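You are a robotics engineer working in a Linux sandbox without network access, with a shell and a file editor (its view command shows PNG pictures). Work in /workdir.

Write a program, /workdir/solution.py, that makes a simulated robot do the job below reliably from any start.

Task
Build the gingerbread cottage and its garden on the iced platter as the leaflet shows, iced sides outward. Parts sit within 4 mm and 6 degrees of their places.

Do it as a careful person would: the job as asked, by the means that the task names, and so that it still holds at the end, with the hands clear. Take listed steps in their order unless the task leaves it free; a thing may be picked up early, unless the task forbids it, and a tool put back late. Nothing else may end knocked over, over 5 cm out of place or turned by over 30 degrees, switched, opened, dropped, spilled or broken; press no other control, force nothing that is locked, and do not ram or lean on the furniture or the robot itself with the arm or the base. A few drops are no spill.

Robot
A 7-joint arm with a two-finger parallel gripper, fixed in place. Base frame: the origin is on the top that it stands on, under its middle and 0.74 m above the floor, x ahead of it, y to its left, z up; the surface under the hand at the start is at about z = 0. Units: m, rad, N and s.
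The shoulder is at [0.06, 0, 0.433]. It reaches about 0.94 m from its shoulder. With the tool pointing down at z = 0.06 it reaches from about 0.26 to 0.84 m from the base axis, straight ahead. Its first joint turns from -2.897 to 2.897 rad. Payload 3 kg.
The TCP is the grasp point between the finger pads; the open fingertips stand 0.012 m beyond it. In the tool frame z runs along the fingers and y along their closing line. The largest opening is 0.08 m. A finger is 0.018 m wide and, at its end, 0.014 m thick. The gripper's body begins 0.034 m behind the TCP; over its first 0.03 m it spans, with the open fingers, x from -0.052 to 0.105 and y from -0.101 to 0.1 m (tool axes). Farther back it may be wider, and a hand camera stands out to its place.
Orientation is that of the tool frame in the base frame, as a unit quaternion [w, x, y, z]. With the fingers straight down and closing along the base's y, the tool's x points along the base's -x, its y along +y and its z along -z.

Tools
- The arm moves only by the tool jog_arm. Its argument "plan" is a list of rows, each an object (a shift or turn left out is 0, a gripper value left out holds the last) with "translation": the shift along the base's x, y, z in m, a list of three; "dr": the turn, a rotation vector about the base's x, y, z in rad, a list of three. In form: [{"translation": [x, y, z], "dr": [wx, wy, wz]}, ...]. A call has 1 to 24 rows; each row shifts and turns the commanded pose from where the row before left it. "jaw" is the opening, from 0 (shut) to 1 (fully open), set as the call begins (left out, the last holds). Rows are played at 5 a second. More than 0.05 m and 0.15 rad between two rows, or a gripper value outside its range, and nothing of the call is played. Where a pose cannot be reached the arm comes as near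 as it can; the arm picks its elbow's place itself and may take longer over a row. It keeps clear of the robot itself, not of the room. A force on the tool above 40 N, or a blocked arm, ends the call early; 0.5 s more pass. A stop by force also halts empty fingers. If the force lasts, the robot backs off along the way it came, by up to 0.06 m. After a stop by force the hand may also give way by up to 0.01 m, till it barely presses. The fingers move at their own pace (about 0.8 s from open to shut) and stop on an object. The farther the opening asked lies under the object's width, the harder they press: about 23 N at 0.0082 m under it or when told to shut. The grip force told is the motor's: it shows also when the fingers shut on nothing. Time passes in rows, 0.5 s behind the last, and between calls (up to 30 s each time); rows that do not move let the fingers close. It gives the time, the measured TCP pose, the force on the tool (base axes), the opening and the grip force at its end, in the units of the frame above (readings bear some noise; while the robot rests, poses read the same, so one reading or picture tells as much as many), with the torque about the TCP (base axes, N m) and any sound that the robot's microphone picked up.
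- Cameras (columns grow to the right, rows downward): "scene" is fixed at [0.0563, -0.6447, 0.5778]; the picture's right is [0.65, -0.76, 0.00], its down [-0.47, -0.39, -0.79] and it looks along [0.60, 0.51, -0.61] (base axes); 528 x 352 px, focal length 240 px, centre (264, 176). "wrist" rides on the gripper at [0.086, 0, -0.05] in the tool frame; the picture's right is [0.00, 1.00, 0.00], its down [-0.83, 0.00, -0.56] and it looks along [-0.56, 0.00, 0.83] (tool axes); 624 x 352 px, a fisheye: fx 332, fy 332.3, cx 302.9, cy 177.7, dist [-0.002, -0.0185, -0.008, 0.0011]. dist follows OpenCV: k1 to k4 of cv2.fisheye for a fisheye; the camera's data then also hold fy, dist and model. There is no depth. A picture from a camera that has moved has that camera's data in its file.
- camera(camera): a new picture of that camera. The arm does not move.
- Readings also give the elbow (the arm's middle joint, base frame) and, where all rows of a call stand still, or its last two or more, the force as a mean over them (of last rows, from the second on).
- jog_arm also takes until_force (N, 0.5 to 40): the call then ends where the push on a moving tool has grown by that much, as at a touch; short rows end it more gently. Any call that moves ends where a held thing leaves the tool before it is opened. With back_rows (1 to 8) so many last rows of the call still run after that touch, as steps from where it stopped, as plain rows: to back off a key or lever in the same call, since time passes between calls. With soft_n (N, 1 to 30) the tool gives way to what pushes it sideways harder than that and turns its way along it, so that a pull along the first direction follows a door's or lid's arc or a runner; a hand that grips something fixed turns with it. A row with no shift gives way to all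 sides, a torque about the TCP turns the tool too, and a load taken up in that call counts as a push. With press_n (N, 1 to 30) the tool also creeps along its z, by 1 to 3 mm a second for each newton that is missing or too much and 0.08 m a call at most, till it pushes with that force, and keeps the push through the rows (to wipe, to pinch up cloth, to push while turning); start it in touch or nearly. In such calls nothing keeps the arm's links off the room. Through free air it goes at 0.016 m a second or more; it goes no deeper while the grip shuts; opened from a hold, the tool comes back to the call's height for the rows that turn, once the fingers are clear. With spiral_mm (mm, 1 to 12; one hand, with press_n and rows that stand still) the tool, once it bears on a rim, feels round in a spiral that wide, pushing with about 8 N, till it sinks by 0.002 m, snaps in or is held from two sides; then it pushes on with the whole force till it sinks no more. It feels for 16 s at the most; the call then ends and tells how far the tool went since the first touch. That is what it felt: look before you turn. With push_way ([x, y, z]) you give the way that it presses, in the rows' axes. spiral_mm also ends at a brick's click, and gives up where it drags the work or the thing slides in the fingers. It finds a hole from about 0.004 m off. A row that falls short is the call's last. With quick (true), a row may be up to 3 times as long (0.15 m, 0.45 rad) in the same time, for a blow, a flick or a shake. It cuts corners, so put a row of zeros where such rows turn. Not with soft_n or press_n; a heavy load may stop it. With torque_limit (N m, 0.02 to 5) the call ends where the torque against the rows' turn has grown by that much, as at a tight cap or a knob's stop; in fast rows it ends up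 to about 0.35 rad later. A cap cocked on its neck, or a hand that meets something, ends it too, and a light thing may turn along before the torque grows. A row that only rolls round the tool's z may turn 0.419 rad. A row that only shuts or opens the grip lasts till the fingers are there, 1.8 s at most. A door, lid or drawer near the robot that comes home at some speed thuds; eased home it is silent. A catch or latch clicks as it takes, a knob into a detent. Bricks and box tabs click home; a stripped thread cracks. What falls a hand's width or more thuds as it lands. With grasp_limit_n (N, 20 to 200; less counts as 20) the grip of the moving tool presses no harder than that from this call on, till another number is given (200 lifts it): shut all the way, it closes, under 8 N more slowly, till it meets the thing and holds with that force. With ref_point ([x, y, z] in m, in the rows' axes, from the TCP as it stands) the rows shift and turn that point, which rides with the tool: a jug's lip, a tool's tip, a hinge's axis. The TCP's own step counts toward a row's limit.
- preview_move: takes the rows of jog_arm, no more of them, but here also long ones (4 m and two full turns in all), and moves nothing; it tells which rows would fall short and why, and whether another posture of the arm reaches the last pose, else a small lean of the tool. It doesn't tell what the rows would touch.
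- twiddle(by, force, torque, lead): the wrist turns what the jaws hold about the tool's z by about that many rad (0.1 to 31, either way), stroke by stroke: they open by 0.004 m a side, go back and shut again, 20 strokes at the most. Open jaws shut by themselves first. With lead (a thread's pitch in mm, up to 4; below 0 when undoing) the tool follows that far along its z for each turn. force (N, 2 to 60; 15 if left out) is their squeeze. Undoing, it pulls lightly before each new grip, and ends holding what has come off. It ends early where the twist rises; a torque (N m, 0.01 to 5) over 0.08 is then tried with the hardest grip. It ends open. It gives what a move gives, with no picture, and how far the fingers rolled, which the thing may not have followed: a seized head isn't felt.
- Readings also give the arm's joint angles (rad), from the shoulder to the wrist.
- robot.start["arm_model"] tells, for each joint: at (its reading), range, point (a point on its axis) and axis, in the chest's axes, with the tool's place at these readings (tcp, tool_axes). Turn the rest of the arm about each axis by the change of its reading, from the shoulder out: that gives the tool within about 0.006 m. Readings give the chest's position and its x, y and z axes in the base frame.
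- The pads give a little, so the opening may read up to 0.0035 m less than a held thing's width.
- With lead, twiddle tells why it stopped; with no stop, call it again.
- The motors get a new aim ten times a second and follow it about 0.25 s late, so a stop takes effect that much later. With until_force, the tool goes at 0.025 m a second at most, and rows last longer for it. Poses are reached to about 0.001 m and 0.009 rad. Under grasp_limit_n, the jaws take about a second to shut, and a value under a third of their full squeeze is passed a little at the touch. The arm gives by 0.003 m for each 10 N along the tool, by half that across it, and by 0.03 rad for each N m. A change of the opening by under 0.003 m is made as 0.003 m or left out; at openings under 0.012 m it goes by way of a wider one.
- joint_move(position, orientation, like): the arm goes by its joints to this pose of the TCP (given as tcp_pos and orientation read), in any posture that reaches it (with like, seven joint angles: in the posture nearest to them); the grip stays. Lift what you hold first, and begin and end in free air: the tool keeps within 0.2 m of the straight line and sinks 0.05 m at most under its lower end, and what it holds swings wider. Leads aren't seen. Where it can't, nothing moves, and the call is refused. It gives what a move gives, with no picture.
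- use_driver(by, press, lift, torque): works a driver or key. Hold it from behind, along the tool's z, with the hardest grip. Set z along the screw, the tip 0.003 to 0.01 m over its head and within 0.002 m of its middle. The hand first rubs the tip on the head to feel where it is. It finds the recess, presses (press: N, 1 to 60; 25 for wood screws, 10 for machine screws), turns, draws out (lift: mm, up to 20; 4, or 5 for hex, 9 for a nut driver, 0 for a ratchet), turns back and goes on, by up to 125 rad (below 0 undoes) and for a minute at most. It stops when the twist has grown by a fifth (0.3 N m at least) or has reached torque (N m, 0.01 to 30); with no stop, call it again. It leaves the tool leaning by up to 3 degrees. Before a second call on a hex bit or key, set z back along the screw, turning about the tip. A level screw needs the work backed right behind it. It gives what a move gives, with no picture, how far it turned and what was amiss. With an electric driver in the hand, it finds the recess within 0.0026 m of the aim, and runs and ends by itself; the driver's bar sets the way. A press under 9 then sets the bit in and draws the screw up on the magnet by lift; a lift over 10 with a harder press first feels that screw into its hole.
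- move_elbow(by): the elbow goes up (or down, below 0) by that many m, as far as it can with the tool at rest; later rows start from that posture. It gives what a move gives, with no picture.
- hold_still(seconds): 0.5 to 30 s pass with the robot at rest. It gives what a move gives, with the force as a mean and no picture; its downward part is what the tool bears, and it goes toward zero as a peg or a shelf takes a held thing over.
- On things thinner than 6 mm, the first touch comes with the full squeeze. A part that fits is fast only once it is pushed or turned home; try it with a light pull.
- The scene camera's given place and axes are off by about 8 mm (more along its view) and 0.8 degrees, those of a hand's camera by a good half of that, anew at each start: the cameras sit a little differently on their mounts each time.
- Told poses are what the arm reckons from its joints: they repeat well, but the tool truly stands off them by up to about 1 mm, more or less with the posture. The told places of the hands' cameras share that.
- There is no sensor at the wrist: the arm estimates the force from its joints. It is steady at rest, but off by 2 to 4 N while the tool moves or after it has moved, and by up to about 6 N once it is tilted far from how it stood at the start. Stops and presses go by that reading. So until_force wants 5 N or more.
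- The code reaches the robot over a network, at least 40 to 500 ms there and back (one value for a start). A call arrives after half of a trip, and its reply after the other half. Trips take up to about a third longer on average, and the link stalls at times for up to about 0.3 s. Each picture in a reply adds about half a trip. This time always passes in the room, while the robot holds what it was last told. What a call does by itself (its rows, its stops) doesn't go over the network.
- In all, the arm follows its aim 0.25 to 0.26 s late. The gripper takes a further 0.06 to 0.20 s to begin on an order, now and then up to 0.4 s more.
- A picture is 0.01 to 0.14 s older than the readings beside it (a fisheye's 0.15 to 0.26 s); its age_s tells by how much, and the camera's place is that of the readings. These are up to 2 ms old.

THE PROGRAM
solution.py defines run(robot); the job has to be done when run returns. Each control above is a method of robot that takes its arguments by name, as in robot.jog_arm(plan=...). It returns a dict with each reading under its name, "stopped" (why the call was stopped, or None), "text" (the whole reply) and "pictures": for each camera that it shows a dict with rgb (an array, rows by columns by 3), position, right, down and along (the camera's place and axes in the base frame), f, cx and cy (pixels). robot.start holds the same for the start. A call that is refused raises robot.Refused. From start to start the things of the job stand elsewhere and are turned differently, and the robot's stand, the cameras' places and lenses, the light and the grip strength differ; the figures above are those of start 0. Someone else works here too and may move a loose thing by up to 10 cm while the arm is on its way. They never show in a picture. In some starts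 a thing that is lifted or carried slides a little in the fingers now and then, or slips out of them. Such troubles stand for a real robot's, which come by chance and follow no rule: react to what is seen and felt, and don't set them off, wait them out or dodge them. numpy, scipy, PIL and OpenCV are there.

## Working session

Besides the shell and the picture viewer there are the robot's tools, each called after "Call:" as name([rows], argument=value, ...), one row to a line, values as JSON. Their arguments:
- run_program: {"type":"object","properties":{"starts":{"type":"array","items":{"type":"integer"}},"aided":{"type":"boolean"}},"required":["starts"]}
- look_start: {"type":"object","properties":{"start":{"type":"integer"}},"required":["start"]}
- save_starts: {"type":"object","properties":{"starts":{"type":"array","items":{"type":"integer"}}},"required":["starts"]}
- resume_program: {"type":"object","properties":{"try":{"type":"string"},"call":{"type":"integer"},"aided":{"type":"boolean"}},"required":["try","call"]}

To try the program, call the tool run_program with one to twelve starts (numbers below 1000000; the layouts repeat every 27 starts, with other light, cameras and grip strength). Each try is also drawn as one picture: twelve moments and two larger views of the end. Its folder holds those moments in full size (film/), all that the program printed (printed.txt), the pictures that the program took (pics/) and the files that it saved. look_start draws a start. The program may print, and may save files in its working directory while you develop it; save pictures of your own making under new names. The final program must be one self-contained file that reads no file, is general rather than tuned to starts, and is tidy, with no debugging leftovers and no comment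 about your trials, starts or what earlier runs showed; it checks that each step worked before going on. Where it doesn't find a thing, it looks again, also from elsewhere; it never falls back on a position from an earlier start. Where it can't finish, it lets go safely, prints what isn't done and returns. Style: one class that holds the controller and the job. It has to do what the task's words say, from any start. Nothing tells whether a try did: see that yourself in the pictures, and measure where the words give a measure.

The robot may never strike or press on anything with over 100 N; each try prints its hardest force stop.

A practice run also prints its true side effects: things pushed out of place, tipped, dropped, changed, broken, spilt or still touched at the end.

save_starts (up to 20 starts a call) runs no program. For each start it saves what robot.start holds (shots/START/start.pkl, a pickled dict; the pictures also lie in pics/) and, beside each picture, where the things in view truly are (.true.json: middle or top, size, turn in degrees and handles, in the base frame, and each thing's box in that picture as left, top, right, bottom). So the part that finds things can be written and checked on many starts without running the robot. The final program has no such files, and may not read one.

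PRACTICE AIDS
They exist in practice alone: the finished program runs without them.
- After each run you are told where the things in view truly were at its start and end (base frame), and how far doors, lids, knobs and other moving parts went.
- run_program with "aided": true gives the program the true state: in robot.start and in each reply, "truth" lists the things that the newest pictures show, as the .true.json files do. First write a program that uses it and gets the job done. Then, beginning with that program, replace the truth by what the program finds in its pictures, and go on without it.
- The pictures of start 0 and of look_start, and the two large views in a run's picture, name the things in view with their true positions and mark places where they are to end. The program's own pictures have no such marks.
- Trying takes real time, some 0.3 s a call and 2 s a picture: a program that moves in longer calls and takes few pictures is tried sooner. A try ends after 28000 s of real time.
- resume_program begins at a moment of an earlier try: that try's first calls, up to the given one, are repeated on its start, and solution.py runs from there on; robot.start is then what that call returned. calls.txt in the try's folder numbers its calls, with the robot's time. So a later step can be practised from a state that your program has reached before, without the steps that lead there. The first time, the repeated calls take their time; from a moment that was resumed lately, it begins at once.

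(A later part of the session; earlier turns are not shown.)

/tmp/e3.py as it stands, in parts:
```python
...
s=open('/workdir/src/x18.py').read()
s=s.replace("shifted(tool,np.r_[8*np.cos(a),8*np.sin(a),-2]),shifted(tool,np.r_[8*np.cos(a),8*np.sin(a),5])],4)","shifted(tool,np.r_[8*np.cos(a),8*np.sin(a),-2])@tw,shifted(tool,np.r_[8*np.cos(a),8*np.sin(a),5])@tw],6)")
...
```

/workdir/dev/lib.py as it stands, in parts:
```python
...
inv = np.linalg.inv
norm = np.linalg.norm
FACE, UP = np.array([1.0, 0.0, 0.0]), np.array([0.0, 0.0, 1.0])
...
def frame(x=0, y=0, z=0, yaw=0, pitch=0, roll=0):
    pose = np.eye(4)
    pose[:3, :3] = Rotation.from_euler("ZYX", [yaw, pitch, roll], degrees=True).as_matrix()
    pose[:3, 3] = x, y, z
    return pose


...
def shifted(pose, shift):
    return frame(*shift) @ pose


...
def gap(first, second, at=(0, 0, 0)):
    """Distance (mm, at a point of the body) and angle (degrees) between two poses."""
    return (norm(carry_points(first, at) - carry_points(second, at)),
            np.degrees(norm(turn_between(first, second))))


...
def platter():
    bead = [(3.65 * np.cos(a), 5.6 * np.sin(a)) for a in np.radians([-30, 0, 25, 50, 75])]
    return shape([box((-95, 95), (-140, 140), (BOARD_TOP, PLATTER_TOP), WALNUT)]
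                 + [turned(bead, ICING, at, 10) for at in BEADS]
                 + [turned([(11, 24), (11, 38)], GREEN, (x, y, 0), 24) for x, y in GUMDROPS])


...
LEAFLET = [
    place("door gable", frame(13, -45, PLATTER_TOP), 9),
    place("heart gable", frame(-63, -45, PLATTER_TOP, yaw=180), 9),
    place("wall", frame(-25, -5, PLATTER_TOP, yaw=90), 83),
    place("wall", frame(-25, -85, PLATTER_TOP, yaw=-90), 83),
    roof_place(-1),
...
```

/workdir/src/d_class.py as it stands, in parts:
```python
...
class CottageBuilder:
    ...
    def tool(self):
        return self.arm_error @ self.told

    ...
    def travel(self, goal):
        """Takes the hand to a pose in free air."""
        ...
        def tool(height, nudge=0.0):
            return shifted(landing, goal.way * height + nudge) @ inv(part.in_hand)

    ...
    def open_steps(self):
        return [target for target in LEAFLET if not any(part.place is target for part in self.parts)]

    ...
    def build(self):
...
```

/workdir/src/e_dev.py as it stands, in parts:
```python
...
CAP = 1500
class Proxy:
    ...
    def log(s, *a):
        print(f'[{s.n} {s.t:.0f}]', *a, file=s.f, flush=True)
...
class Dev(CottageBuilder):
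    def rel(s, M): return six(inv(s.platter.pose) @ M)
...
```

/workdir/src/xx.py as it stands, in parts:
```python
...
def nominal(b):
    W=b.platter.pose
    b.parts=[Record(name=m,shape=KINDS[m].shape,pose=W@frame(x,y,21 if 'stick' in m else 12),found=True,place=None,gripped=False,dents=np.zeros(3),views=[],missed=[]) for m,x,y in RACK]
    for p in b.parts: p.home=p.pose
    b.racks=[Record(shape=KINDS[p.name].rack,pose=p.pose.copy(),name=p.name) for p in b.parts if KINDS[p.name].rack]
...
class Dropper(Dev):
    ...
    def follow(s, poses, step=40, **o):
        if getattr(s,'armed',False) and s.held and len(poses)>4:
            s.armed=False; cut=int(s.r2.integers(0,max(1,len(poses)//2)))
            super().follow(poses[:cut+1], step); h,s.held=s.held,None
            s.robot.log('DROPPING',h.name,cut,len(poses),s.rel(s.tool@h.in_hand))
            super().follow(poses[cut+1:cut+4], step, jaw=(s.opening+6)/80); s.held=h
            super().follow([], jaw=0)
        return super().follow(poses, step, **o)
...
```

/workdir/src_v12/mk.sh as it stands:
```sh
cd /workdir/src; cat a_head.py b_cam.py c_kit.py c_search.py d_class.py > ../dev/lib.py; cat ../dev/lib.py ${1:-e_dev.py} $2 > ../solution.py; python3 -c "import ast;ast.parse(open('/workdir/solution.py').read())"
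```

```bash
cd /workdir; for d in runs/059_*; do echo == $d; grep -E "DROPPING|HOOK|raised|GIVEUP|TROUBLE|GRIPF|NOPLAN|Error|release|end " $d/log.txt | cut -c1-170; done
```

```text
== runs/059_start311
[36 68]  GRIPF 20.7 5.6 true [  1. 361.  67.] y90.0 t0
[37 71] DROPPING yellow lollipop 3 55 [  4.2 343.9  56.2   0.1  -0.2 -20.1]
[39 75] TROUBLE Dropped('it slipped from the fingers')
[71 139] NOPLAN yellow lollipop 1.3
[82 170] TROUBLE Stuck('no grip takes the yellow lollipop to its place')
[82 170] NOPLAN yellow lollipop 1.7
[94 193] TROUBLE Stuck('no grip takes the yellow lollipop to its place')
[94 193] NOPLAN yellow lollipop 1.8
[104 213] TROUBLE Stuck('no grip takes the yellow lollipop to its place')
[104 213] NOPLAN yellow lollipop 2.1
[114 232] TROUBLE Stuck('no grip takes the yellow lollipop to its place')
[114 232] NOPLAN yellow lollipop 2.1
[124 250] TROUBLE Stuck('no grip takes the yellow lollipop to its place')
[124 250] NOPLAN yellow lollipop 2.2
[134 270] TROUBLE Stuck('no grip takes the yellow lollipop to its place')
[134 270] GIVEUP no grip takes the yellow lollipop to its place
[144 296] TROUBLE Stuck('the hand did not get to where it should')
[156 323]  GRIPF 20.3 6.0 true [ 81. 362.  69.] y90.0 t0
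[157 325] DROPPING pink lollipop 1 19 [ 77.9 335.3  56.  -11.2  -0.1  -0.4]
[159 329] TROUBLE Dropped('it slipped from the fingers')
[192 399] NOPLAN pink lollipop 0.6
[198 416] TROUBLE Stuck('no grip takes the pink lollipop to its place')
[198 416] NOPLAN pink lollipop 0.6
[204 424] TROUBLE Stuck('no grip takes the pink lollipop to its place')
[204 424] NOPLAN pink lollipop 0.6
[210 431] TROUBLE Stuck('no grip takes the pink lollipop to its place')
[210 431] NOPLAN pink lollipop 0.6
[216 438] TROUBLE Stuck('no grip takes the pink lollipop to its place')
[216 438] NOPLAN pink lollipop 0.6
[222 446] TROUBLE Stuck('no grip takes the pink lollipop to its place')
[222 446] NOPLAN pink lollipop 0.6
[228 453] TROUBLE Stuck('no grip takes the pink lollipop to its place')
[228 453] GIVEUP no grip takes the pink lollipop to its place
[238 474]  GRIPF 26.0 6.0 true [161. 212.  50.] y90.0 t1
[239 476] DROPPING fence 1 17 [155.2 197.1  50.1  -0.   -0.6  -0.1]
[241 479] TROUBLE Dropped('it slipped from the fingers')
[275 554] NOPLAN fence 9.0
[286 596] TROUBLE Stuck('no grip takes the fence to its place')
[286 596] NOPLAN fence 8.7
[298 633] TROUBLE Stuck('no grip takes the fence to its place')
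[298 633] NOPLAN fence 9.2
[310 671] TROUBLE Stuck('no grip takes the fence to its place')
[310 671] NOPLAN fence 8.4
[322 708] TROUBLE Stuck('no grip takes the fence to its place')
[322 708] NOPLAN fence 8.3
[334 745] TROUBLE Stuck('no grip takes the fence to its place')
[334 745] NOPLAN fence 8.4
[346 782] TROUBLE Stuck('no grip takes the fence to its place')
[346 782] GIVEUP no grip takes the fence to its place
[346 782] NOPLAN fence 19.2
[358 827] TROUBLE Stuck('no grip takes the fence to its place')
[358 827] NOPLAN fence 16.1
[370 869] TROUBLE Stuck('no grip takes the fence to its place')
[370 869] NOPLAN fence 17.3
[382 912] TROUBLE Stuck('no grip takes the fence to its place')
[382 912] NOPLAN fence 14.2
[394 953] TROUBLE Stuck('no grip takes the fence to its place')
[394 953] NOPLAN fence 14.2
[406 993] TROUBLE Stuck('no grip takes the fence to its place')
[406 993] NOPLAN fence 13.7
[418 1032] TROUBLE Stuck('no grip takes the fence to its place')
[418 1032] GIVEUP no grip takes the fence to its place
[419 1037] end 1050
== runs/059_start400
[32 74] DROPPING fence 5 17 [131.7 141.7  50.7  -0.5  -0.2   0. ]
[34 77] TROUBLE Dropped('it slipped from the fingers')
[75 180]  GRIPF 27.5 6.4 true [121. 119.  36.] y90.0 t1
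[80 191]  release [73.2  5.1 23.7  0.2  0.  -0.1] arm [-0.1  0.1  0.1] 361 0.93 true [74.  7. 43.] y90.0 t0
[106 252]  GRIPF 20.5 5.6 true [  1. 359.  66.] y90.0 t0
[107 257] DROPPING yellow lollipop 10 55 [ 11.1 304.7 103.2  -0.4  -0.3 -67.2]
[109 261] TROUBLE Dropped('it slipped from the fingers')
[169 384] NOPLAN yellow lollipop 0.5
[180 421] TROUBLE Stuck('no grip takes the yellow lollipop to its place')
[180 421] NOPLAN yellow lollipop 0.5
[192 450] TROUBLE Stuck('no grip takes the yellow lollipop to its place')
[192 450] NOPLAN yellow lollipop 0.6
[204 479] TROUBLE Stuck('no grip takes the yellow lollipop to its place')
[204 479] NOPLAN yellow lollipop 0.6
[216 509] TROUBLE Stuck('no grip takes the yellow lollipop to its place')
[216 509] NOPLAN yellow lollipop 0.5
[228 538] TROUBLE Stuck('no grip takes the yellow lollipop to its place')
[228 538] NOPLAN yellow lollipop 0.8
[240 568] TROUBLE Stuck('no grip takes the yellow lollipop to its place')
[240 568] GIVEUP no grip takes the yellow lollipop to its place
[257 606]  GRIPF 22.6 5.2 true [ 81. 361.  67.] y90.0 t0
[258 612] DROPPING pink lollipop 17 55 [  66.2  282.7  101.5    0.1    0.5 -115.5]
[260 616] TROUBLE Dropped('it slipped from the fingers')
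[304 710] NOPLAN pink lollipop 0.7
[314 743] TROUBLE Stuck('no grip takes the pink lollipop to its place')
[314 743] NOPLAN pink lollipop 0.7
[324 764] TROUBLE Stuck('no grip takes the pink lollipop to its place')
[324 764] NOPLAN pink lollipop 0.8
[334 786] TROUBLE Stuck('no grip takes the pink lollipop to its place')
[334 786] NOPLAN pink lollipop 0.8
[344 807] TROUBLE Stuck('no grip takes the pink lollipop to its place')
[344 807] NOPLAN pink lollipop 0.7
[354 828] TROUBLE Stuck('no grip takes the pink lollipop to its place')
[354 828] NOPLAN pink lollipop 0.7
[364 849] TROUBLE Stuck('no grip takes the pink lollipop to its place')
[364 849] GIVEUP no grip takes the pink lollipop to its place
[364 849] NOPLAN fence 17.2
[374 883] TROUBLE Stuck('no grip takes the fence to its place')
[374 883] NOPLAN fence 14.1
[384 918] TROUBLE Stuck('no grip takes the fence to its place')
[384 918] NOPLAN fence 13.8
[394 952] TROUBLE Stuck('no grip takes the fence to its place')
[394 952] NOPLAN fence 14.0
[404 986] TROUBLE Stuck('no grip takes the fence to its place')
[404 986] NOPLAN fence 11.8
[414 1018] TROUBLE Stuck('no grip takes the fence to its place')
[414 1018] NOPLAN fence 11.6
[424 1050] TROUBLE Stuck('no grip takes the fence to its place')
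[424 1050] GIVEUP no grip takes the fence to its place
[425 1055] end 997
== runs/059_start407
[31 60]  GRIPF 23.1 6.7 true [  -4. -285.   87.] y90.0 t1
[36 71]  release [ 13.4 -45.   23.8  -0.   -0.1   0. ] arm [-0.4  0.   0. ] 360 0.9 true [ 14. -45.  83.] y90.0 t0
[59 115]  GRIPF 25.5 6.7 true [ -84. -286.   87.] y90.0 t0
[65 129]  release [-62.2 -44.8  24.    0.   -0.3 180. ] arm [0.1 0.1 0.1] 298 0.87 true [-62. -45.  83.] y-90.0 t0
[95 198]  GRIPF 23.3 7.0 true [ -1. 249.  61.] y90.0 t0
[101 216]  release [-24.6  -4.9  25.3   0.1  -0.1  90. ] arm [-0.1  0.2  0.1] 304 0.78 true [ 79. 250.  45.] y90.0 t0
[126 265]  GRIPF 25.1 6.7 true [ 80. 250.  60.] y90.0 t0
[133 289]  release [-24.2 -84.9  24.5   0.2   0.1 -90.2] arm [-0.   0.3  0.7] 204 0.85 true [-25.  -5.  57.] y180.0 t0
[157 338] DROPPING roof 7 42 [  69.3 -244.2   50.7    3.    -7.5   46.9]
[166 360]  release [ -26.  -104.5   90.   -35.4  -35.2  -85.1] arm [-0.1 -0.2  0.1] 39 0.89 true [ 160. -285.   53.] y90.0 t0
[181 383] TROUBLE Stuck('the roof is not where it was')
[212 439] NOPLAN roof 1.1
[223 470] TROUBLE Stuck('no grip takes the roof to its place')
[223 470] NOPLAN roof 0.7
[235 497] TROUBLE Stuck('no grip takes the roof to its place')
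[235 497] NOPLAN roof 0.7
[247 522] TROUBLE Stuck('no grip takes the roof to its place')
[247 522] NOPLAN roof 0.7
[259 546] TROUBLE Stuck('no grip takes the roof to its place')
[259 546] NOPLAN roof 0.7
[271 573] TROUBLE Stuck('no grip takes the roof to its place')
[271 573] NOPLAN roof 0.7
[283 598] TROUBLE Stuck('no grip takes the roof to its place')
[283 598] GIVEUP no grip takes the roof to its place
[291 615]  GRIPF 24.3 6.5 true [ 160. -284.   69.] y90.0 t0
[292 617] DROPPING roof 1 25 [ 155.4 -272.6   50.3   -0.2   -2.     4.1]
[300 635]  release [-24.8  13.6  89.7  35.1 -35.7  85.1] arm [-0.  -0.  -0.2] 81 0.73 true [ -25. -134.   46.] y0.0 t38
[313 657] TROUBLE Stuck('the roof is not where it was')
[341 711] NOPLAN roof 0.6
[352 742] TROUBLE Stuck('no grip takes the roof to its place')
[352 742] NOPLAN roof 1.4
[364 767] TROUBLE Stuck('no grip takes the roof to its place')
[364 767] NOPLAN roof 0.6
[376 792] TROUBLE Stuck('no grip takes the roof to its place')
[376 792] NOPLAN roof 0.7
[388 816] TROUBLE Stuck('no grip takes the roof to its place')
[388 816] NOPLAN roof 0.7
[400 841] TROUBLE Stuck('no grip takes the roof to its place')
[400 841] NOPLAN roof 0.7
[412 866] TROUBLE Stuck('no grip takes the roof to its place')
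[412 866] GIVEUP no grip takes the roof to its place
[413 870] end 895
== runs/059_start410
[37 73]  release [ 12.8 -45.2  23.7   0.1   0.3  -0.1] arm [-0.1  0.5  0.1] 370 0.87 true [ 14. -47.  84.] y45.0 t0
[64 124]  GRIPF 27.4 7.2 true [ -85. -287.   89.] y45.0 t0
[70 138]  release [ -63.1  -45.5   23.3   -0.1   -0.6 -179.9] arm [-0.1  0.4  0.1] 291 0.88 true [-63. -45.  84.] y-135.0 t0
[102 207]  release [-24.6  -5.   25.2  -0.4  -0.2  90.1] arm [-0.4  0.3  0.3] 281 0.77 true [ 80. 249.  45.] y45.0 t0
[127 256]  GRIPF 29.0 7.2 true [ 81. 248.  60.] y45.0 t0
[134 277]  release [-25.5 -85.2  24.3   0.2  -0.1 -90. ] arm [0.  0.  0.7] 203 0.85 true [-25.  -6.  57.] y135.0 t0
[157 327]  GRIPF 24.5 6.4 true [  80. -286.   69.] y45.0 t0
[158 332] DROPPING roof 16 42 [  31.6 -188.1   52.6   17.1  -12.6  106.6]
[160 336] TROUBLE Dropped('it slipped from the fingers')
[191 389] NOPLAN roof 0.0
[202 419] HOOK [  38.6 -234.9   52.9] z [-0.26  0.51 -0.82] to [  30.7 -214.8   81.8] grip [-0. 12. 90.] goal [  -5. -285.   12.    0.    0.    0.] 0.5
[209 438]  raised true [  37. -201.   33.] y151.0 t63
[212 446] TROUBLE Stuck('the fingers did not close on the roof')
[240 498] NOPLAN roof 0.0
[251 529] HOOK [  27.7 -210.2   49.5] z [-0.17  0.47 -0.87] to [  20.8 -185.2   87.4] grip [-0. 12. 90.] goal [  -5. -285.   12.    0.    0.    0.] 1.2
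[259 550]  raised true [  25. -177.   38.] y135.0 t56
[266 568]  release [  -4.  -284.6   12.4    0.2   -0.2   -0.1] arm [0. 0. 0.] 0 0.0 true [  -3. -284.   61.] y45.0 t9
[292 614] DROPPING roof 6 16 [   1.  -215.6   60.2   -6.7  -18.6  -38.4]
[294 618] TROUBLE Dropped('it slipped from the fingers')
[404 836] TROUBLE Stuck('the wall does not go home')
[455 932]  GRIPF 29.2 6.8 true [ 11. 242.  61.] y-135.0 t0
[461 950]  release [-24.5  -5.1  24.7  -0.2  -0.1  90.3] arm [0.4 0.9 0.3] 202 0.83 true [-24.  -7.  58.] y137.0 t0
[475 974] NOPLAN roof 0.0
[483 989] HOOK [ -60.3 -207.9   52.7] z [ 0.4  -0.41 -0.82] to [ -45.4 -222.2   76.6] grip [  0. -24.  90.] goal [ -13.8 -295.1   12.    -0.    -0.    -2.1] 0.2
[490 1009]  raised true [ -34. -202.   40.] y4.0 t52
[497 1025]  release [ -13.2 -295.    11.5    0.1   -0.1   -2.2] arm [-0.8  0.8 -0.5] 50 0.83 true [ -13. -296.   76.] y45.0 t2
[501 1031] end 1153
```

```bash
cd /workdir; cat > src/x23.py <<'E'

class Dropper(Dev):
    todrop=()
    def put(s, part, goal):
        k=next((i for i,t in enumerate(FULL) if t.name==part.name and norm((s.platter.pose@t.pose-goal.pose)[:3,3])<5),None)
        if k in s.todrop:
            s.todrop.remove(k)
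            off=s.platter.pose[:3,:3]@np.r_[-50+s.r2.uniform(-15,15),-60+s.r2.uniform(-15,15),25]
            s.travel(shifted(goal.pose,off)@frame(pitch=4)@inv(part.in_hand)); h,s.held=s.held,None
            s.robot.log('DROPPING',h.name,s.rel(s.tool@h.in_hand))
            s.follow([shifted(s.tool,UP*50)], 10, jaw=(s.opening+10)/80); s.held=h
            s.follow([], jaw=0)
        return super().put(part, goal)
    def survey(s, views):
        s.r2=np.random.default_rng(int(abs(s.mount[0,3])*1e5)); W=s.platter.pose
        LEAFLET[:]=[FULL[k] for k in (11,12,9)]; s.todrop=[11,12,9]
        nominal(s)
    def close_on(s, part, hold):
        n=s.robot.n; super().close_on(part, hold); s.robot.log(' CLOSED', part.name, part.gripped, hold.width, s.opening, s.squeeze, s.robot.n-n)
    def assemble(s):
        while True:
            try: return super().assemble()
            except Stuck as e:
                s.robot.log('GIVEUP',e); t=s.open_steps()[0]; LEAFLET.remove(t); s.held=None
                for p in s.parts:
                    if p.name==t.name and not p.place and (not p.found or gap(p.pose,p.home)[0]>10): s.parts.remove(p); break
def run(robot):
    global PATIENCE
    if not robot.start.get('truth'): return CottageBuilder(robot).build()
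    PATIENCE=3
    np.set_printoptions(suppress=True, linewidth=200); t = time.time(); P = Proxy(robot); b = Dropper(P)
    try: b.build()
    except BaseException: P.log(traceback.format_exc()); print('EXC')
    P.log('end', round(time.time() - t))
FULL=list(LEAFLET); CAP=420
E
cat src/x0.py src/x23.py > src/xx.py; sh src/mk.sh e_dev.py xx.py; sed -n '/DROPPING roof 16/,$p' runs/059_start410/log.txt | grep -v REVIEW | cut -c1-190 | head -60
```

```text
[158 332] DROPPING roof 16 42 [  31.6 -188.1   52.6   17.1  -12.6  106.6]
[160 336] TROUBLE Dropped('it slipped from the fingers')
[160 336] LOST roof
[177 362]  found roof [  30.3 -188.    16.9   77.4  -48.5   87.9] 697 0.86 true [  46. -226.   26.] y157.0 t81
[177 362] recognise 5 False 6.7
[191 389]  found roof [  30.3 -188.1   17.1   77.4  -48.3   87.9] 1444 0.9 true [  46. -226.   26.] y157.0 t81
[191 389] recognise 10 False 10.7
[191 389] NOPLAN roof 0.0
[202 419]  meas roof [  30.7 -188.1   17.9   77.9  -48.9   87.6] d [ 0.8 -0.3  0.3 -0.  -0.7  0.2] 438 0.89 arm [-0.1 -0.1  0. ] true [  46. -226.   26.] y157.0 t81
[202 419] HOOK [  38.6 -234.9   52.9] z [-0.26  0.51 -0.82] to [  30.7 -214.8   81.8] grip [-0. 12. 90.] goal [  -5. -285.   12.    0.    0.    0.] 0.5
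[208 433] STOP jog_arm stopped in row 8: the force on the tool changed by as much as was asked; the commanded pose now lies on the row's line, as far alo [0.0, -0.1, 1.1] []
[209 438]  raised true [  37. -201.   33.] y151.0 t63
[212 446] TROUBLE Stuck('the fingers did not close on the roof')
[212 446] LOST roof
[227 470]  found roof [  46.6 -239.3   26.7  -63.9  -80.6  -52.9] 738 0.92 true [  37. -201.   23.] y150.0 t83
[227 470] recognise 5 False 7.0
[240 498]  found roof [  25.  -161.9   15.9   74.8  -54.5   83. ] 1434 0.89 true [  37. -201.   23.] y150.0 t83
[240 498] recognise 10 False 11.3
[240 498] NOPLAN roof 0.0
[251 529]  meas roof [  25.5 -161.8   16.3   75.4  -54.9   82.6] d [ 0.5 -0.5  0.1  0.  -0.7 -0.1] 438 0.91 arm [-0.2 -0.3  0.3] true [  37. -201.   23.] y150.0 t83
[251 529] HOOK [  27.7 -210.2   49.5] z [-0.17  0.47 -0.87] to [  20.8 -185.2   87.4] grip [-0. 12. 90.] goal [  -5. -285.   12.    0.    0.    0.] 1.2
[257 544] STOP jog_arm stopped in row 8: the force on the tool changed by as much as was asked; the commanded pose now lies on the row's line, as far alo [0.4, 1.2, 0.5] []
[259 550]  raised true [  25. -177.   38.] y135.0 t56
[266 568]  release [  -4.  -284.6   12.4    0.2   -0.2   -0.1] arm [0. 0. 0.] 0 0.0 true [  -3. -284.   61.] y45.0 t9
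[278 587]  meas roof [  -5.2 -290.5    8.1   -0.    -0.3    0. ] d [-1.2 -5.9 -4.3 -0.3 -0.1  0.1] 236 0.77 arm [-2.5  0.6 -0.9] true [  -3. -291.   53.] y45.0 t0
[278 587] plan roof grip [ 0.  0. 58.] [ 0.  0. -1.] [-1.  0.  0.] goal [ -25.  -105.8   86.8  -35.2  -35.2  -84.9] 0.1
[286 600]  meas roof [  -5.9 -290.5    9.     0.    -0.1    0. ] d [-0.6  0.1  0.9  0.   0.2 -0. ] 183 0.82 arm [-1.6  0.5 -2.1] true [  -3. -291.   53.] y45.0 t0
[292 614] DROPPING roof 6 16 [   1.  -215.6   60.2   -6.7  -18.6  -38.4]
[294 618] TROUBLE Dropped('it slipped from the fingers')
[294 618] LOST roof
[321 664]  meas door gable [ 12.9 -42.7  23.6  -0.3  -0.2   2.1] d [ 0.1  2.5 -0.1 -0.4 -0.5  2.3] 344 0.69 arm [-6.2 -6.  -0. ] true [ 13. -35.  83.] y47.0 t0
[333 685]  meas heart gable [ -62.2  -44.    26.2   -1.3    1.3 -179.1] d [-1.3 -0.3  2.6 -0.6 -0.8  0.8] 186 0.42 arm [-6.3 -6.2 -1.4] true [-63. -38.  83.] y-133.0 t0
[345 710]  meas wall [-27.   -1.8  23.6   0.4  -0.2  92.1] d [ 2.9  2.6 -0.1  0.4 -0.3  1.9] 223 0.8 arm [-4.4 -5.1 -0.6] true [-27.   4.  57.] y137.0 t0
[357 737]  meas wall [-23.4 -83.4  25.6   0.3   0.1 -87.9] d [-1.7  2.1  1.3 -0.   0.2  2.1] 194 0.68 arm [-6.4 -6.6 -1.1] true [-24. -77.  57.] y-43.0 t0
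[358 741]  found roof [  -6.8 -216.8   13.8  -29.2  -72.3  -34.4] 566 0.81 true [ -36. -187.   26.] y3.0 t78
[358 741] recognise 5 False 9.9
[371 766]  found roof [  -7.2 -219.    15.6  -29.2  -72.3  -34.4] 1286 0.82 true [ -36. -187.   26.] y3.0 t78
[371 766] recognise 10 False 11.3
[371 766] plan wall grip [ 0.  0. 60.] [ 0.  0. -1.] [1. 0. 0.] goal [-25.  -5.  24.   0.  -0.  90.] 0.1
[375 784]  meas wall [-25.6  -2.7  24.1   0.1  -0.3  92.3] d [-0.9 -1.4  0.4 -0.2  0.1  0.1] 124 0.87 arm [-4.5 -4.8  2.1] true [-27.   4.  57.] y137.0 t0
[383 805] STOP jog_arm stopped in row 22: the force on the tool changed by as much as was asked; the commanded pose now lies on the row's line, as far al [1.5, 1.5, 0.7] []
[387 810] STOP jog_arm stopped in row 5: the force on the tool changed by as much as was asked; the commanded pose now lies on the row's line, as far alo [1.6, 0.9, -0.7] []
[390 814] STOP jog_arm stopped in row 4: the force on the tool changed by as much as was asked; the commanded pose now lies on the row's line, as far alo [0.0, 1.3, 1.4] []
[393 818] STOP jog_arm stopped in row 5: the force on the tool changed by as much as was asked; the commanded pose now lies on the row's line, as far alo [1.0, 0.7, -0.2] []
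[396 822] STOP jog_arm stopped in row 3: the force on the tool changed by as much as was asked; the commanded pose now lies on the row's line, as far alo [1.1, -0.5, -0.8] []
[399 827] STOP jog_arm stopped in row 5: the force on the tool changed by as much as was asked; the commanded pose now lies on the row's line, as far alo [0.6, -0.1, -0.9] []
[402 831] STOP jog_arm stopped in row 5: the force on the tool changed by as much as was asked; the commanded pose now lies on the row's line, as far alo [1.5, 0.3, 0.0] []
[404 836] TROUBLE Stuck('the wall does not go home')
[404 836] PUTBACK wall
[424 873] PLATTER MOVED [-2.1 10.4  0.   0.   0.   2.1]
[435 890]  meas door gable [ 13.4 -45.2  23.6   0.4  -0.   -0.3] d [ 0.3 -2.5  0.   0.6  0.1 -2.4] 430 0.76 arm [-0.1 -0.2 -0.3] true [ 13. -47.  83.] y47.0 t0
[443 904]  meas roof [ -12.8 -221.8   15.3  -30.8  -72.7  -36. ] d [-1.2  5.7  4.3  0.1 -0.8 -0.1] 441 0.92 arm [ 0.   0.7 -0.3] true [ -40. -196.   26.] y3.0 t78
[444 906] plan wall grip [ 0.  0. 58.] [ 0.  0. -1.] [-1.  0.  0.] goal [-25.  -5.  24.  -0.  -0.  90.] 0.1
[450 921]  meas wall [ 10.  242.9  11.4   0.1  -0.1 177.8] d [ 1.  -3.5 -0.6 -0.1 -0.1 -0. ] 214 0.85 arm [-0.2  0.4  0. ] true [ 10. 242.  45.] y-135.0 t0
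[455 932]  GRIPF 29.2 6.8 true [ 11. 242.  61.] y-135.0 t0
[461 950]  release [-24.5  -5.1  24.7  -0.2  -0.1  90.3] arm [0.4 0.9 0.3] 202 0.83 true [-24.  -7.  58.] y137.0 t0
[475 974]  meas wall [-24.5  -5.1  24.7  -0.2  -0.1  90.3] d [-0.  0.  0.  0.  0.  0.] 149 0.73 arm [ 0.2  0.2 -0.1] true [-24.  -7.  57.] y137.0 t0
[475 974] NOPLAN roof 0.0
[483 989]  meas roof [ -12.5 -221.8   15.2  -30.6  -72.6  -36. ] d [-0.1  0.2 -0.2  0.2  0.1 -0.1] 432 0.9 arm [ 0.   0.4 -0.4] true [ -40. -196.   26.] y3.0 t78
[483 989] HOOK [ -60.3 -207.9   52.7] z [ 0.4  -0.41 -0.82] to [ -45.4 -222.2   76.6] grip [  0. -24.  90.] goal [ -13.8 -295.1   12.    -0.    -0.    -2.1] 0.2
```

Call:
run_program(starts=[400,311], aided=true)

```text
start 400: the program ran to its end; ended at 938 s after 420 calls; force stops 0; side effects: gc flower1 broken; picture: runs/060_start400/film.png
truly, at the start (base frame, m): gingerbread door gable middle [0.465, -0.05, 0.071], turned 90.0 degrees; gingerbread heart gable middle [0.385, -0.05, 0.071], turned 90.0 degrees; gingerbread wall middle [0.47, 0.485, 0.045], turned 90.0 degrees; gingerbread wall middle [0.55, 0.485, 0.045], turned 90.0 degrees; gingerbread roof middle [0.55, -0.05, 0.053], turned 90.0 degrees; gingerbread roof middle [0.63, -0.05, 0.053], turned 90.0 degrees; striped candy stick middle [0.635, 0.235, 0.027], turned 179.0 degrees; forked gingerbread tree middle [0.385, 0.445, 0.056], turned 90.0 degrees; arched gingerbread tree middle [0.385, 0.55, 0.056], turned 90.0 degrees; gingerbread fence middle [0.63, 0.445, 0.031], turned 90.0 degrees; gingerbread fence middle [0.63, 0.55, 0.031], turned 90.0 degrees; yellow flower lollipop middle [0.47, 0.595, 0.046], turned 90.0 degrees; pink flower lollipop middle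 [0.55, 0.595, 0.046], turned 90.0 degrees; iced platter middle [0.47, 0.235, 0.025], turned 90.0 degrees; green pastry board middle [0.51, 0.235, 0.014], turned 90.0 degrees; gingerbread cottage leaflet middle [0.222, 0.249, 0.133], turned 92.0 degrees
truly, at the end (base frame, m): gingerbread wall middle [0.47, 0.485, 0.045], turned 90.0 degrees; gingerbread wall middle [0.55, 0.485, 0.045], turned 90.0 degrees; gingerbread roof middle [0.55, -0.05, 0.053], turned 90.0 degrees; gingerbread roof middle [0.63, -0.05, 0.053], turned 90.0 degrees; striped candy stick middle [0.635, 0.235, 0.027], turned 180.0 degrees; forked gingerbread tree middle [0.385, 0.445, 0.056], turned 90.0 degrees; arched gingerbread tree middle [0.385, 0.55, 0.056], turned 90.0 degrees; gingerbread fence middle [0.63, 0.445, 0.031], turned 90.0 degrees; gingerbread fence middle [0.63, 0.55, 0.031], turned 90.0 degrees; yellow flower lollipop middle [0.537, 0.311, 0.058], turned -91.0 degrees; pink flower lollipop middle [0.441, 0.293, 0.027], turned 99.0 degrees; iced platter middle [0.473, 0.235, 0.025], turned 89.0 degrees; green pastry board middle [0.51, 0.235, 0.014], turned 90.0 degrees; gingerbread cottage leaflet middle [0.222, 0.249, 0.133], turned 92.0 degrees
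EXC

start 311: the program ran to its end; ended at 781 s after 420 calls; force stops 0; side effects: gc flower0 broken; picture: runs/060_start311/film.png
truly, at the start (base frame, m): gingerbread door gable middle [0.515, -0.05, 0.071], turned 90.0 degrees; gingerbread heart gable middle [0.435, -0.05, 0.071], turned 90.0 degrees; gingerbread wall middle [0.52, 0.485, 0.045], turned 90.0 degrees; gingerbread wall middle [0.6, 0.485, 0.045], turned 90.0 degrees; gingerbread roof middle [0.6, -0.05, 0.053], turned 90.0 degrees; gingerbread roof middle [0.68, -0.05, 0.053], turned 90.0 degrees; striped candy stick middle [0.685, 0.235, 0.027], turned 179.0 degrees; forked gingerbread tree middle [0.435, 0.445, 0.056], turned 90.0 degrees; arched gingerbread tree middle [0.435, 0.55, 0.056], turned 90.0 degrees; gingerbread fence middle [0.68, 0.445, 0.031], turned 90.0 degrees; gingerbread fence middle [0.68, 0.55, 0.031], turned 90.0 degrees; yellow flower lollipop middle [0.52, 0.595, 0.046], turned 90.0 degrees; pink flower lollipop middle [0.6, 0.595, 0.046], turned 90.0 degrees; iced platter middle [0.52, 0.235, 0.025], turned 90.0 degrees; green pastry board middle [0.56, 0.235, 0.014], turned 90.0 degrees; gingerbread cottage leaflet middle [0.248, 0.228, 0.133], turned 93.0 degrees
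truly, at the end (base frame, m): gingerbread door gable middle [0.515, -0.05, 0.071], turned 90.0 degrees; gingerbread heart gable middle [0.435, -0.05, 0.071], turned 90.0 degrees; gingerbread wall middle [0.52, 0.485, 0.045], turned 90.0 degrees; gingerbread wall middle [0.6, 0.485, 0.045], turned 90.0 degrees; gingerbread roof middle [0.6, -0.05, 0.053], turned 90.0 degrees; gingerbread roof middle [0.68, -0.05, 0.053], turned 90.0 degrees; striped candy stick middle [0.685, 0.235, 0.027], turned 180.0 degrees; forked gingerbread tree middle [0.435, 0.445, 0.056], turned 90.0 degrees; arched gingerbread tree middle [0.435, 0.55, 0.056], turned 90.0 degrees; gingerbread fence middle [0.68, 0.445, 0.031], turned 90.0 degrees; gingerbread fence middle [0.68, 0.55, 0.031], turned 90.0 degrees; yellow flower lollipop middle [0.581, 0.304, 0.056], turned -85.0 degrees; pink flower lollipop middle [0.6, 0.595, 0.046], turned 90.0 degrees; green pastry board middle [0.56, 0.235, 0.014], turned 90.0 degrees; iced platter middle [0.52, 0.235, 0.025], turned 90.0 degrees; gingerbread cottage leaflet middle [0.248, 0.228, 0.133], turned 93.0 degrees
EXC
```

```bash
cd /workdir; for d in runs/060_*; do echo == $d; grep -E "DROPPING|CLOSED|HOOK|raised|GIVEUP|TROUBLE|GRIPF|NOPLAN|Error|release|end |plan|STOP" $d/log.txt | cut -c1-170; done
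```

```text
== runs/060_start311
[21 39] plan yellow lollipop grip [ 0.  0. 57.] [ 0.  0. -1.] [1. 0. 0.] goal [60. 75. 24. -0. -0.  0.] 0.2
[34 63]  CLOSED yellow lollipop False 6.6 5.5 22.1 3
[36 67]  GRIPF 21.9 5.5 true [  1. 361.  69.] y91.0 t0
[39 82] DROPPING yellow lollipop [23.3 26.1 49.1  0.1  3.5  0.2]
[41 86] TROUBLE Dropped('it slipped from the fingers')
[74 150] plan yellow lollipop grip [-13.  -2.  53.] [ 0.94 -0.24 -0.24] [ 0.          0.70710678 -0.70710678] goal [ 18.6  92.1  28.1  90.7  52.4 -90.7] 3.3
[115 230]  CLOSED yellow lollipop True 26.000000000000004 23.900000000000002 4.5 33
[116 231]  GRIPF 5.3 23.900000000000002 true [-9. 48. 33.] y-79.0 t90
[121 241]  release [ 18.9  92.4  28.7  91.   52.5 -90.6] arm [-0.1 -0.1  0. ] 232 0.72 true [ 2. 64. 28.] y-30.0 t91
[133 260] plan yellow lollipop grip [-12.   1.  56.] [ 0.71 -0.35 -0.61] [ 0.         0.8660254 -0.5      ] goal [ 60.  75.  24.  -0.   0. 180.] 1.3
[211 391]  CLOSED yellow lollipop True 25.114071483515783 21.1 1.7 69
[212 392]  GRIPF 1.1 21.1 true [ 1. 65. 33.] y-29.0 t90
[218 412]  release [ 59.9  74.6  23.7   0.1  -0.  179.9] arm [-1.2  0.3 -0.1] 385 0.82 true [61. 76. 58.] y-89.0 t3
    if not all(self.act(self.robot.jog_arm, plan=rows[i:i + 24], **options) for i in range(0, len(rows), 24)):
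    if not all(self.act(self.robot.jog_arm, plan=rows[i:i + 24], **options) for i in range(0, len(rows), 24)):
[421 781] end 813
== runs/060_start400
[21 44] plan yellow lollipop grip [ 0.  0. 57.] [ 0.  0. -1.] [1. 0. 0.] goal [60. 75. 24.  0.  0. -0.] 0.2
[32 67]  CLOSED yellow lollipop False 6.6 5.6 20.4 3
[34 71]  GRIPF 20.8 5.6 true [ -0. 361.  68.] y90.0 t0
[37 87] DROPPING yellow lollipop [-4.4 15.5 49.1  0.1  4.1 -0.2]
[39 92] TROUBLE Dropped('it slipped from the fingers')
[70 160] plan yellow lollipop grip [13.  2. 53.] [-0.94  0.24 -0.24] [-0.          0.70710678  0.70710678] goal [ -1.5  92.2  28.   46.7 -80.9  46.7] 2.3
[111 250]  CLOSED yellow lollipop True 26.000000000000007 24.0 5.5 33
[112 252]  GRIPF 5.6 24.0 true [11. 32. 40.] y98.0 t90
[117 265]  release [ -1.4  92.1  27.8  46.9 -81.   46.9] arm [-0.5  0.3 -0. ] 225 0.85 true [-17.  62.  28.] y-30.0 t90
[129 290] plan yellow lollipop grip [12. -1. 56.] [-0.71  0.35 -0.61] [ 0.        -0.8660254 -0.5      ] goal [60. 75. 24.  0.  0. -0.] 1.4
[159 353]  CLOSED yellow lollipop True 25.11407148351578 25.2 1.7 21
[160 354]  GRIPF 1.0 25.2 true [-17.  66.  32.] y-28.0 t90
[166 376] TROUBLE Dropped('it slipped from the fingers')
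[196 441] plan yellow lollipop grip [-13.  -0.  57.] [ 0.71  0.18 -0.68] [-0.          0.96592583  0.25881905] goal [ 60.  75.  24.   0.  -0. 180.] 1.6
[205 477] STOP jog_arm stopped in row 10: the force on the tool changed by as much as was asked; the commanded pose now lies on the row's line, as far al [-0.5, -3.0, -3.
[226 513]  CLOSED yellow lollipop True 25.114071483515776 24.0 5.3 21
[227 515]  GRIPF 4.8 24.0 true [32. 65. 33.] y-28.0 t90
[233 535]  release [ 60.1  74.6  24.3  -0.3  -0.1 179.9] arm [-0.4 -0.8  0. ] 463 0.81 true [62. 76. 58.] y-87.0 t1
[325 717] plan pink lollipop grip [ 0.  0. 57.] [ 0.  0. -1.] [1. 0. 0.] goal [ 40. 118.  24.   0.   0.   0.] 0.3
[341 758]  CLOSED pink lollipop False 6.6 5.2 22.7 3
[343 762]  GRIPF 21.4 5.2 true [ 72. 361.  68.] y90.0 t0
[346 778] DROPPING pink lollipop [-6.8 58.5 49.2 -0.2  4.  -0. ]
[348 782] TROUBLE Dropped('it slipped from the fingers')
[381 849] plan pink lollipop grip [10.  0. 55.] [-1.  0. -0.] [-0.          0.96592583  0.25881905] goal [ -1.5  92.2  28.   46.7 -80.9  46.7] 7.6
    n=s.robot.n; super().close_on(part, hold); s.robot.log(' CLOSED', part.name, part.gripped, hold.width, s.opening, s.squeeze, s.robot.n-n)
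    if not all(self.act(self.robot.jog_arm, plan=rows[i:i + 24], **options) for i in range(0, len(rows), 24)):
    if not all(self.act(self.robot.jog_arm, plan=rows[i:i + 24], **options) for i in range(0, len(rows), 24)):
[421 937] end 1088
```

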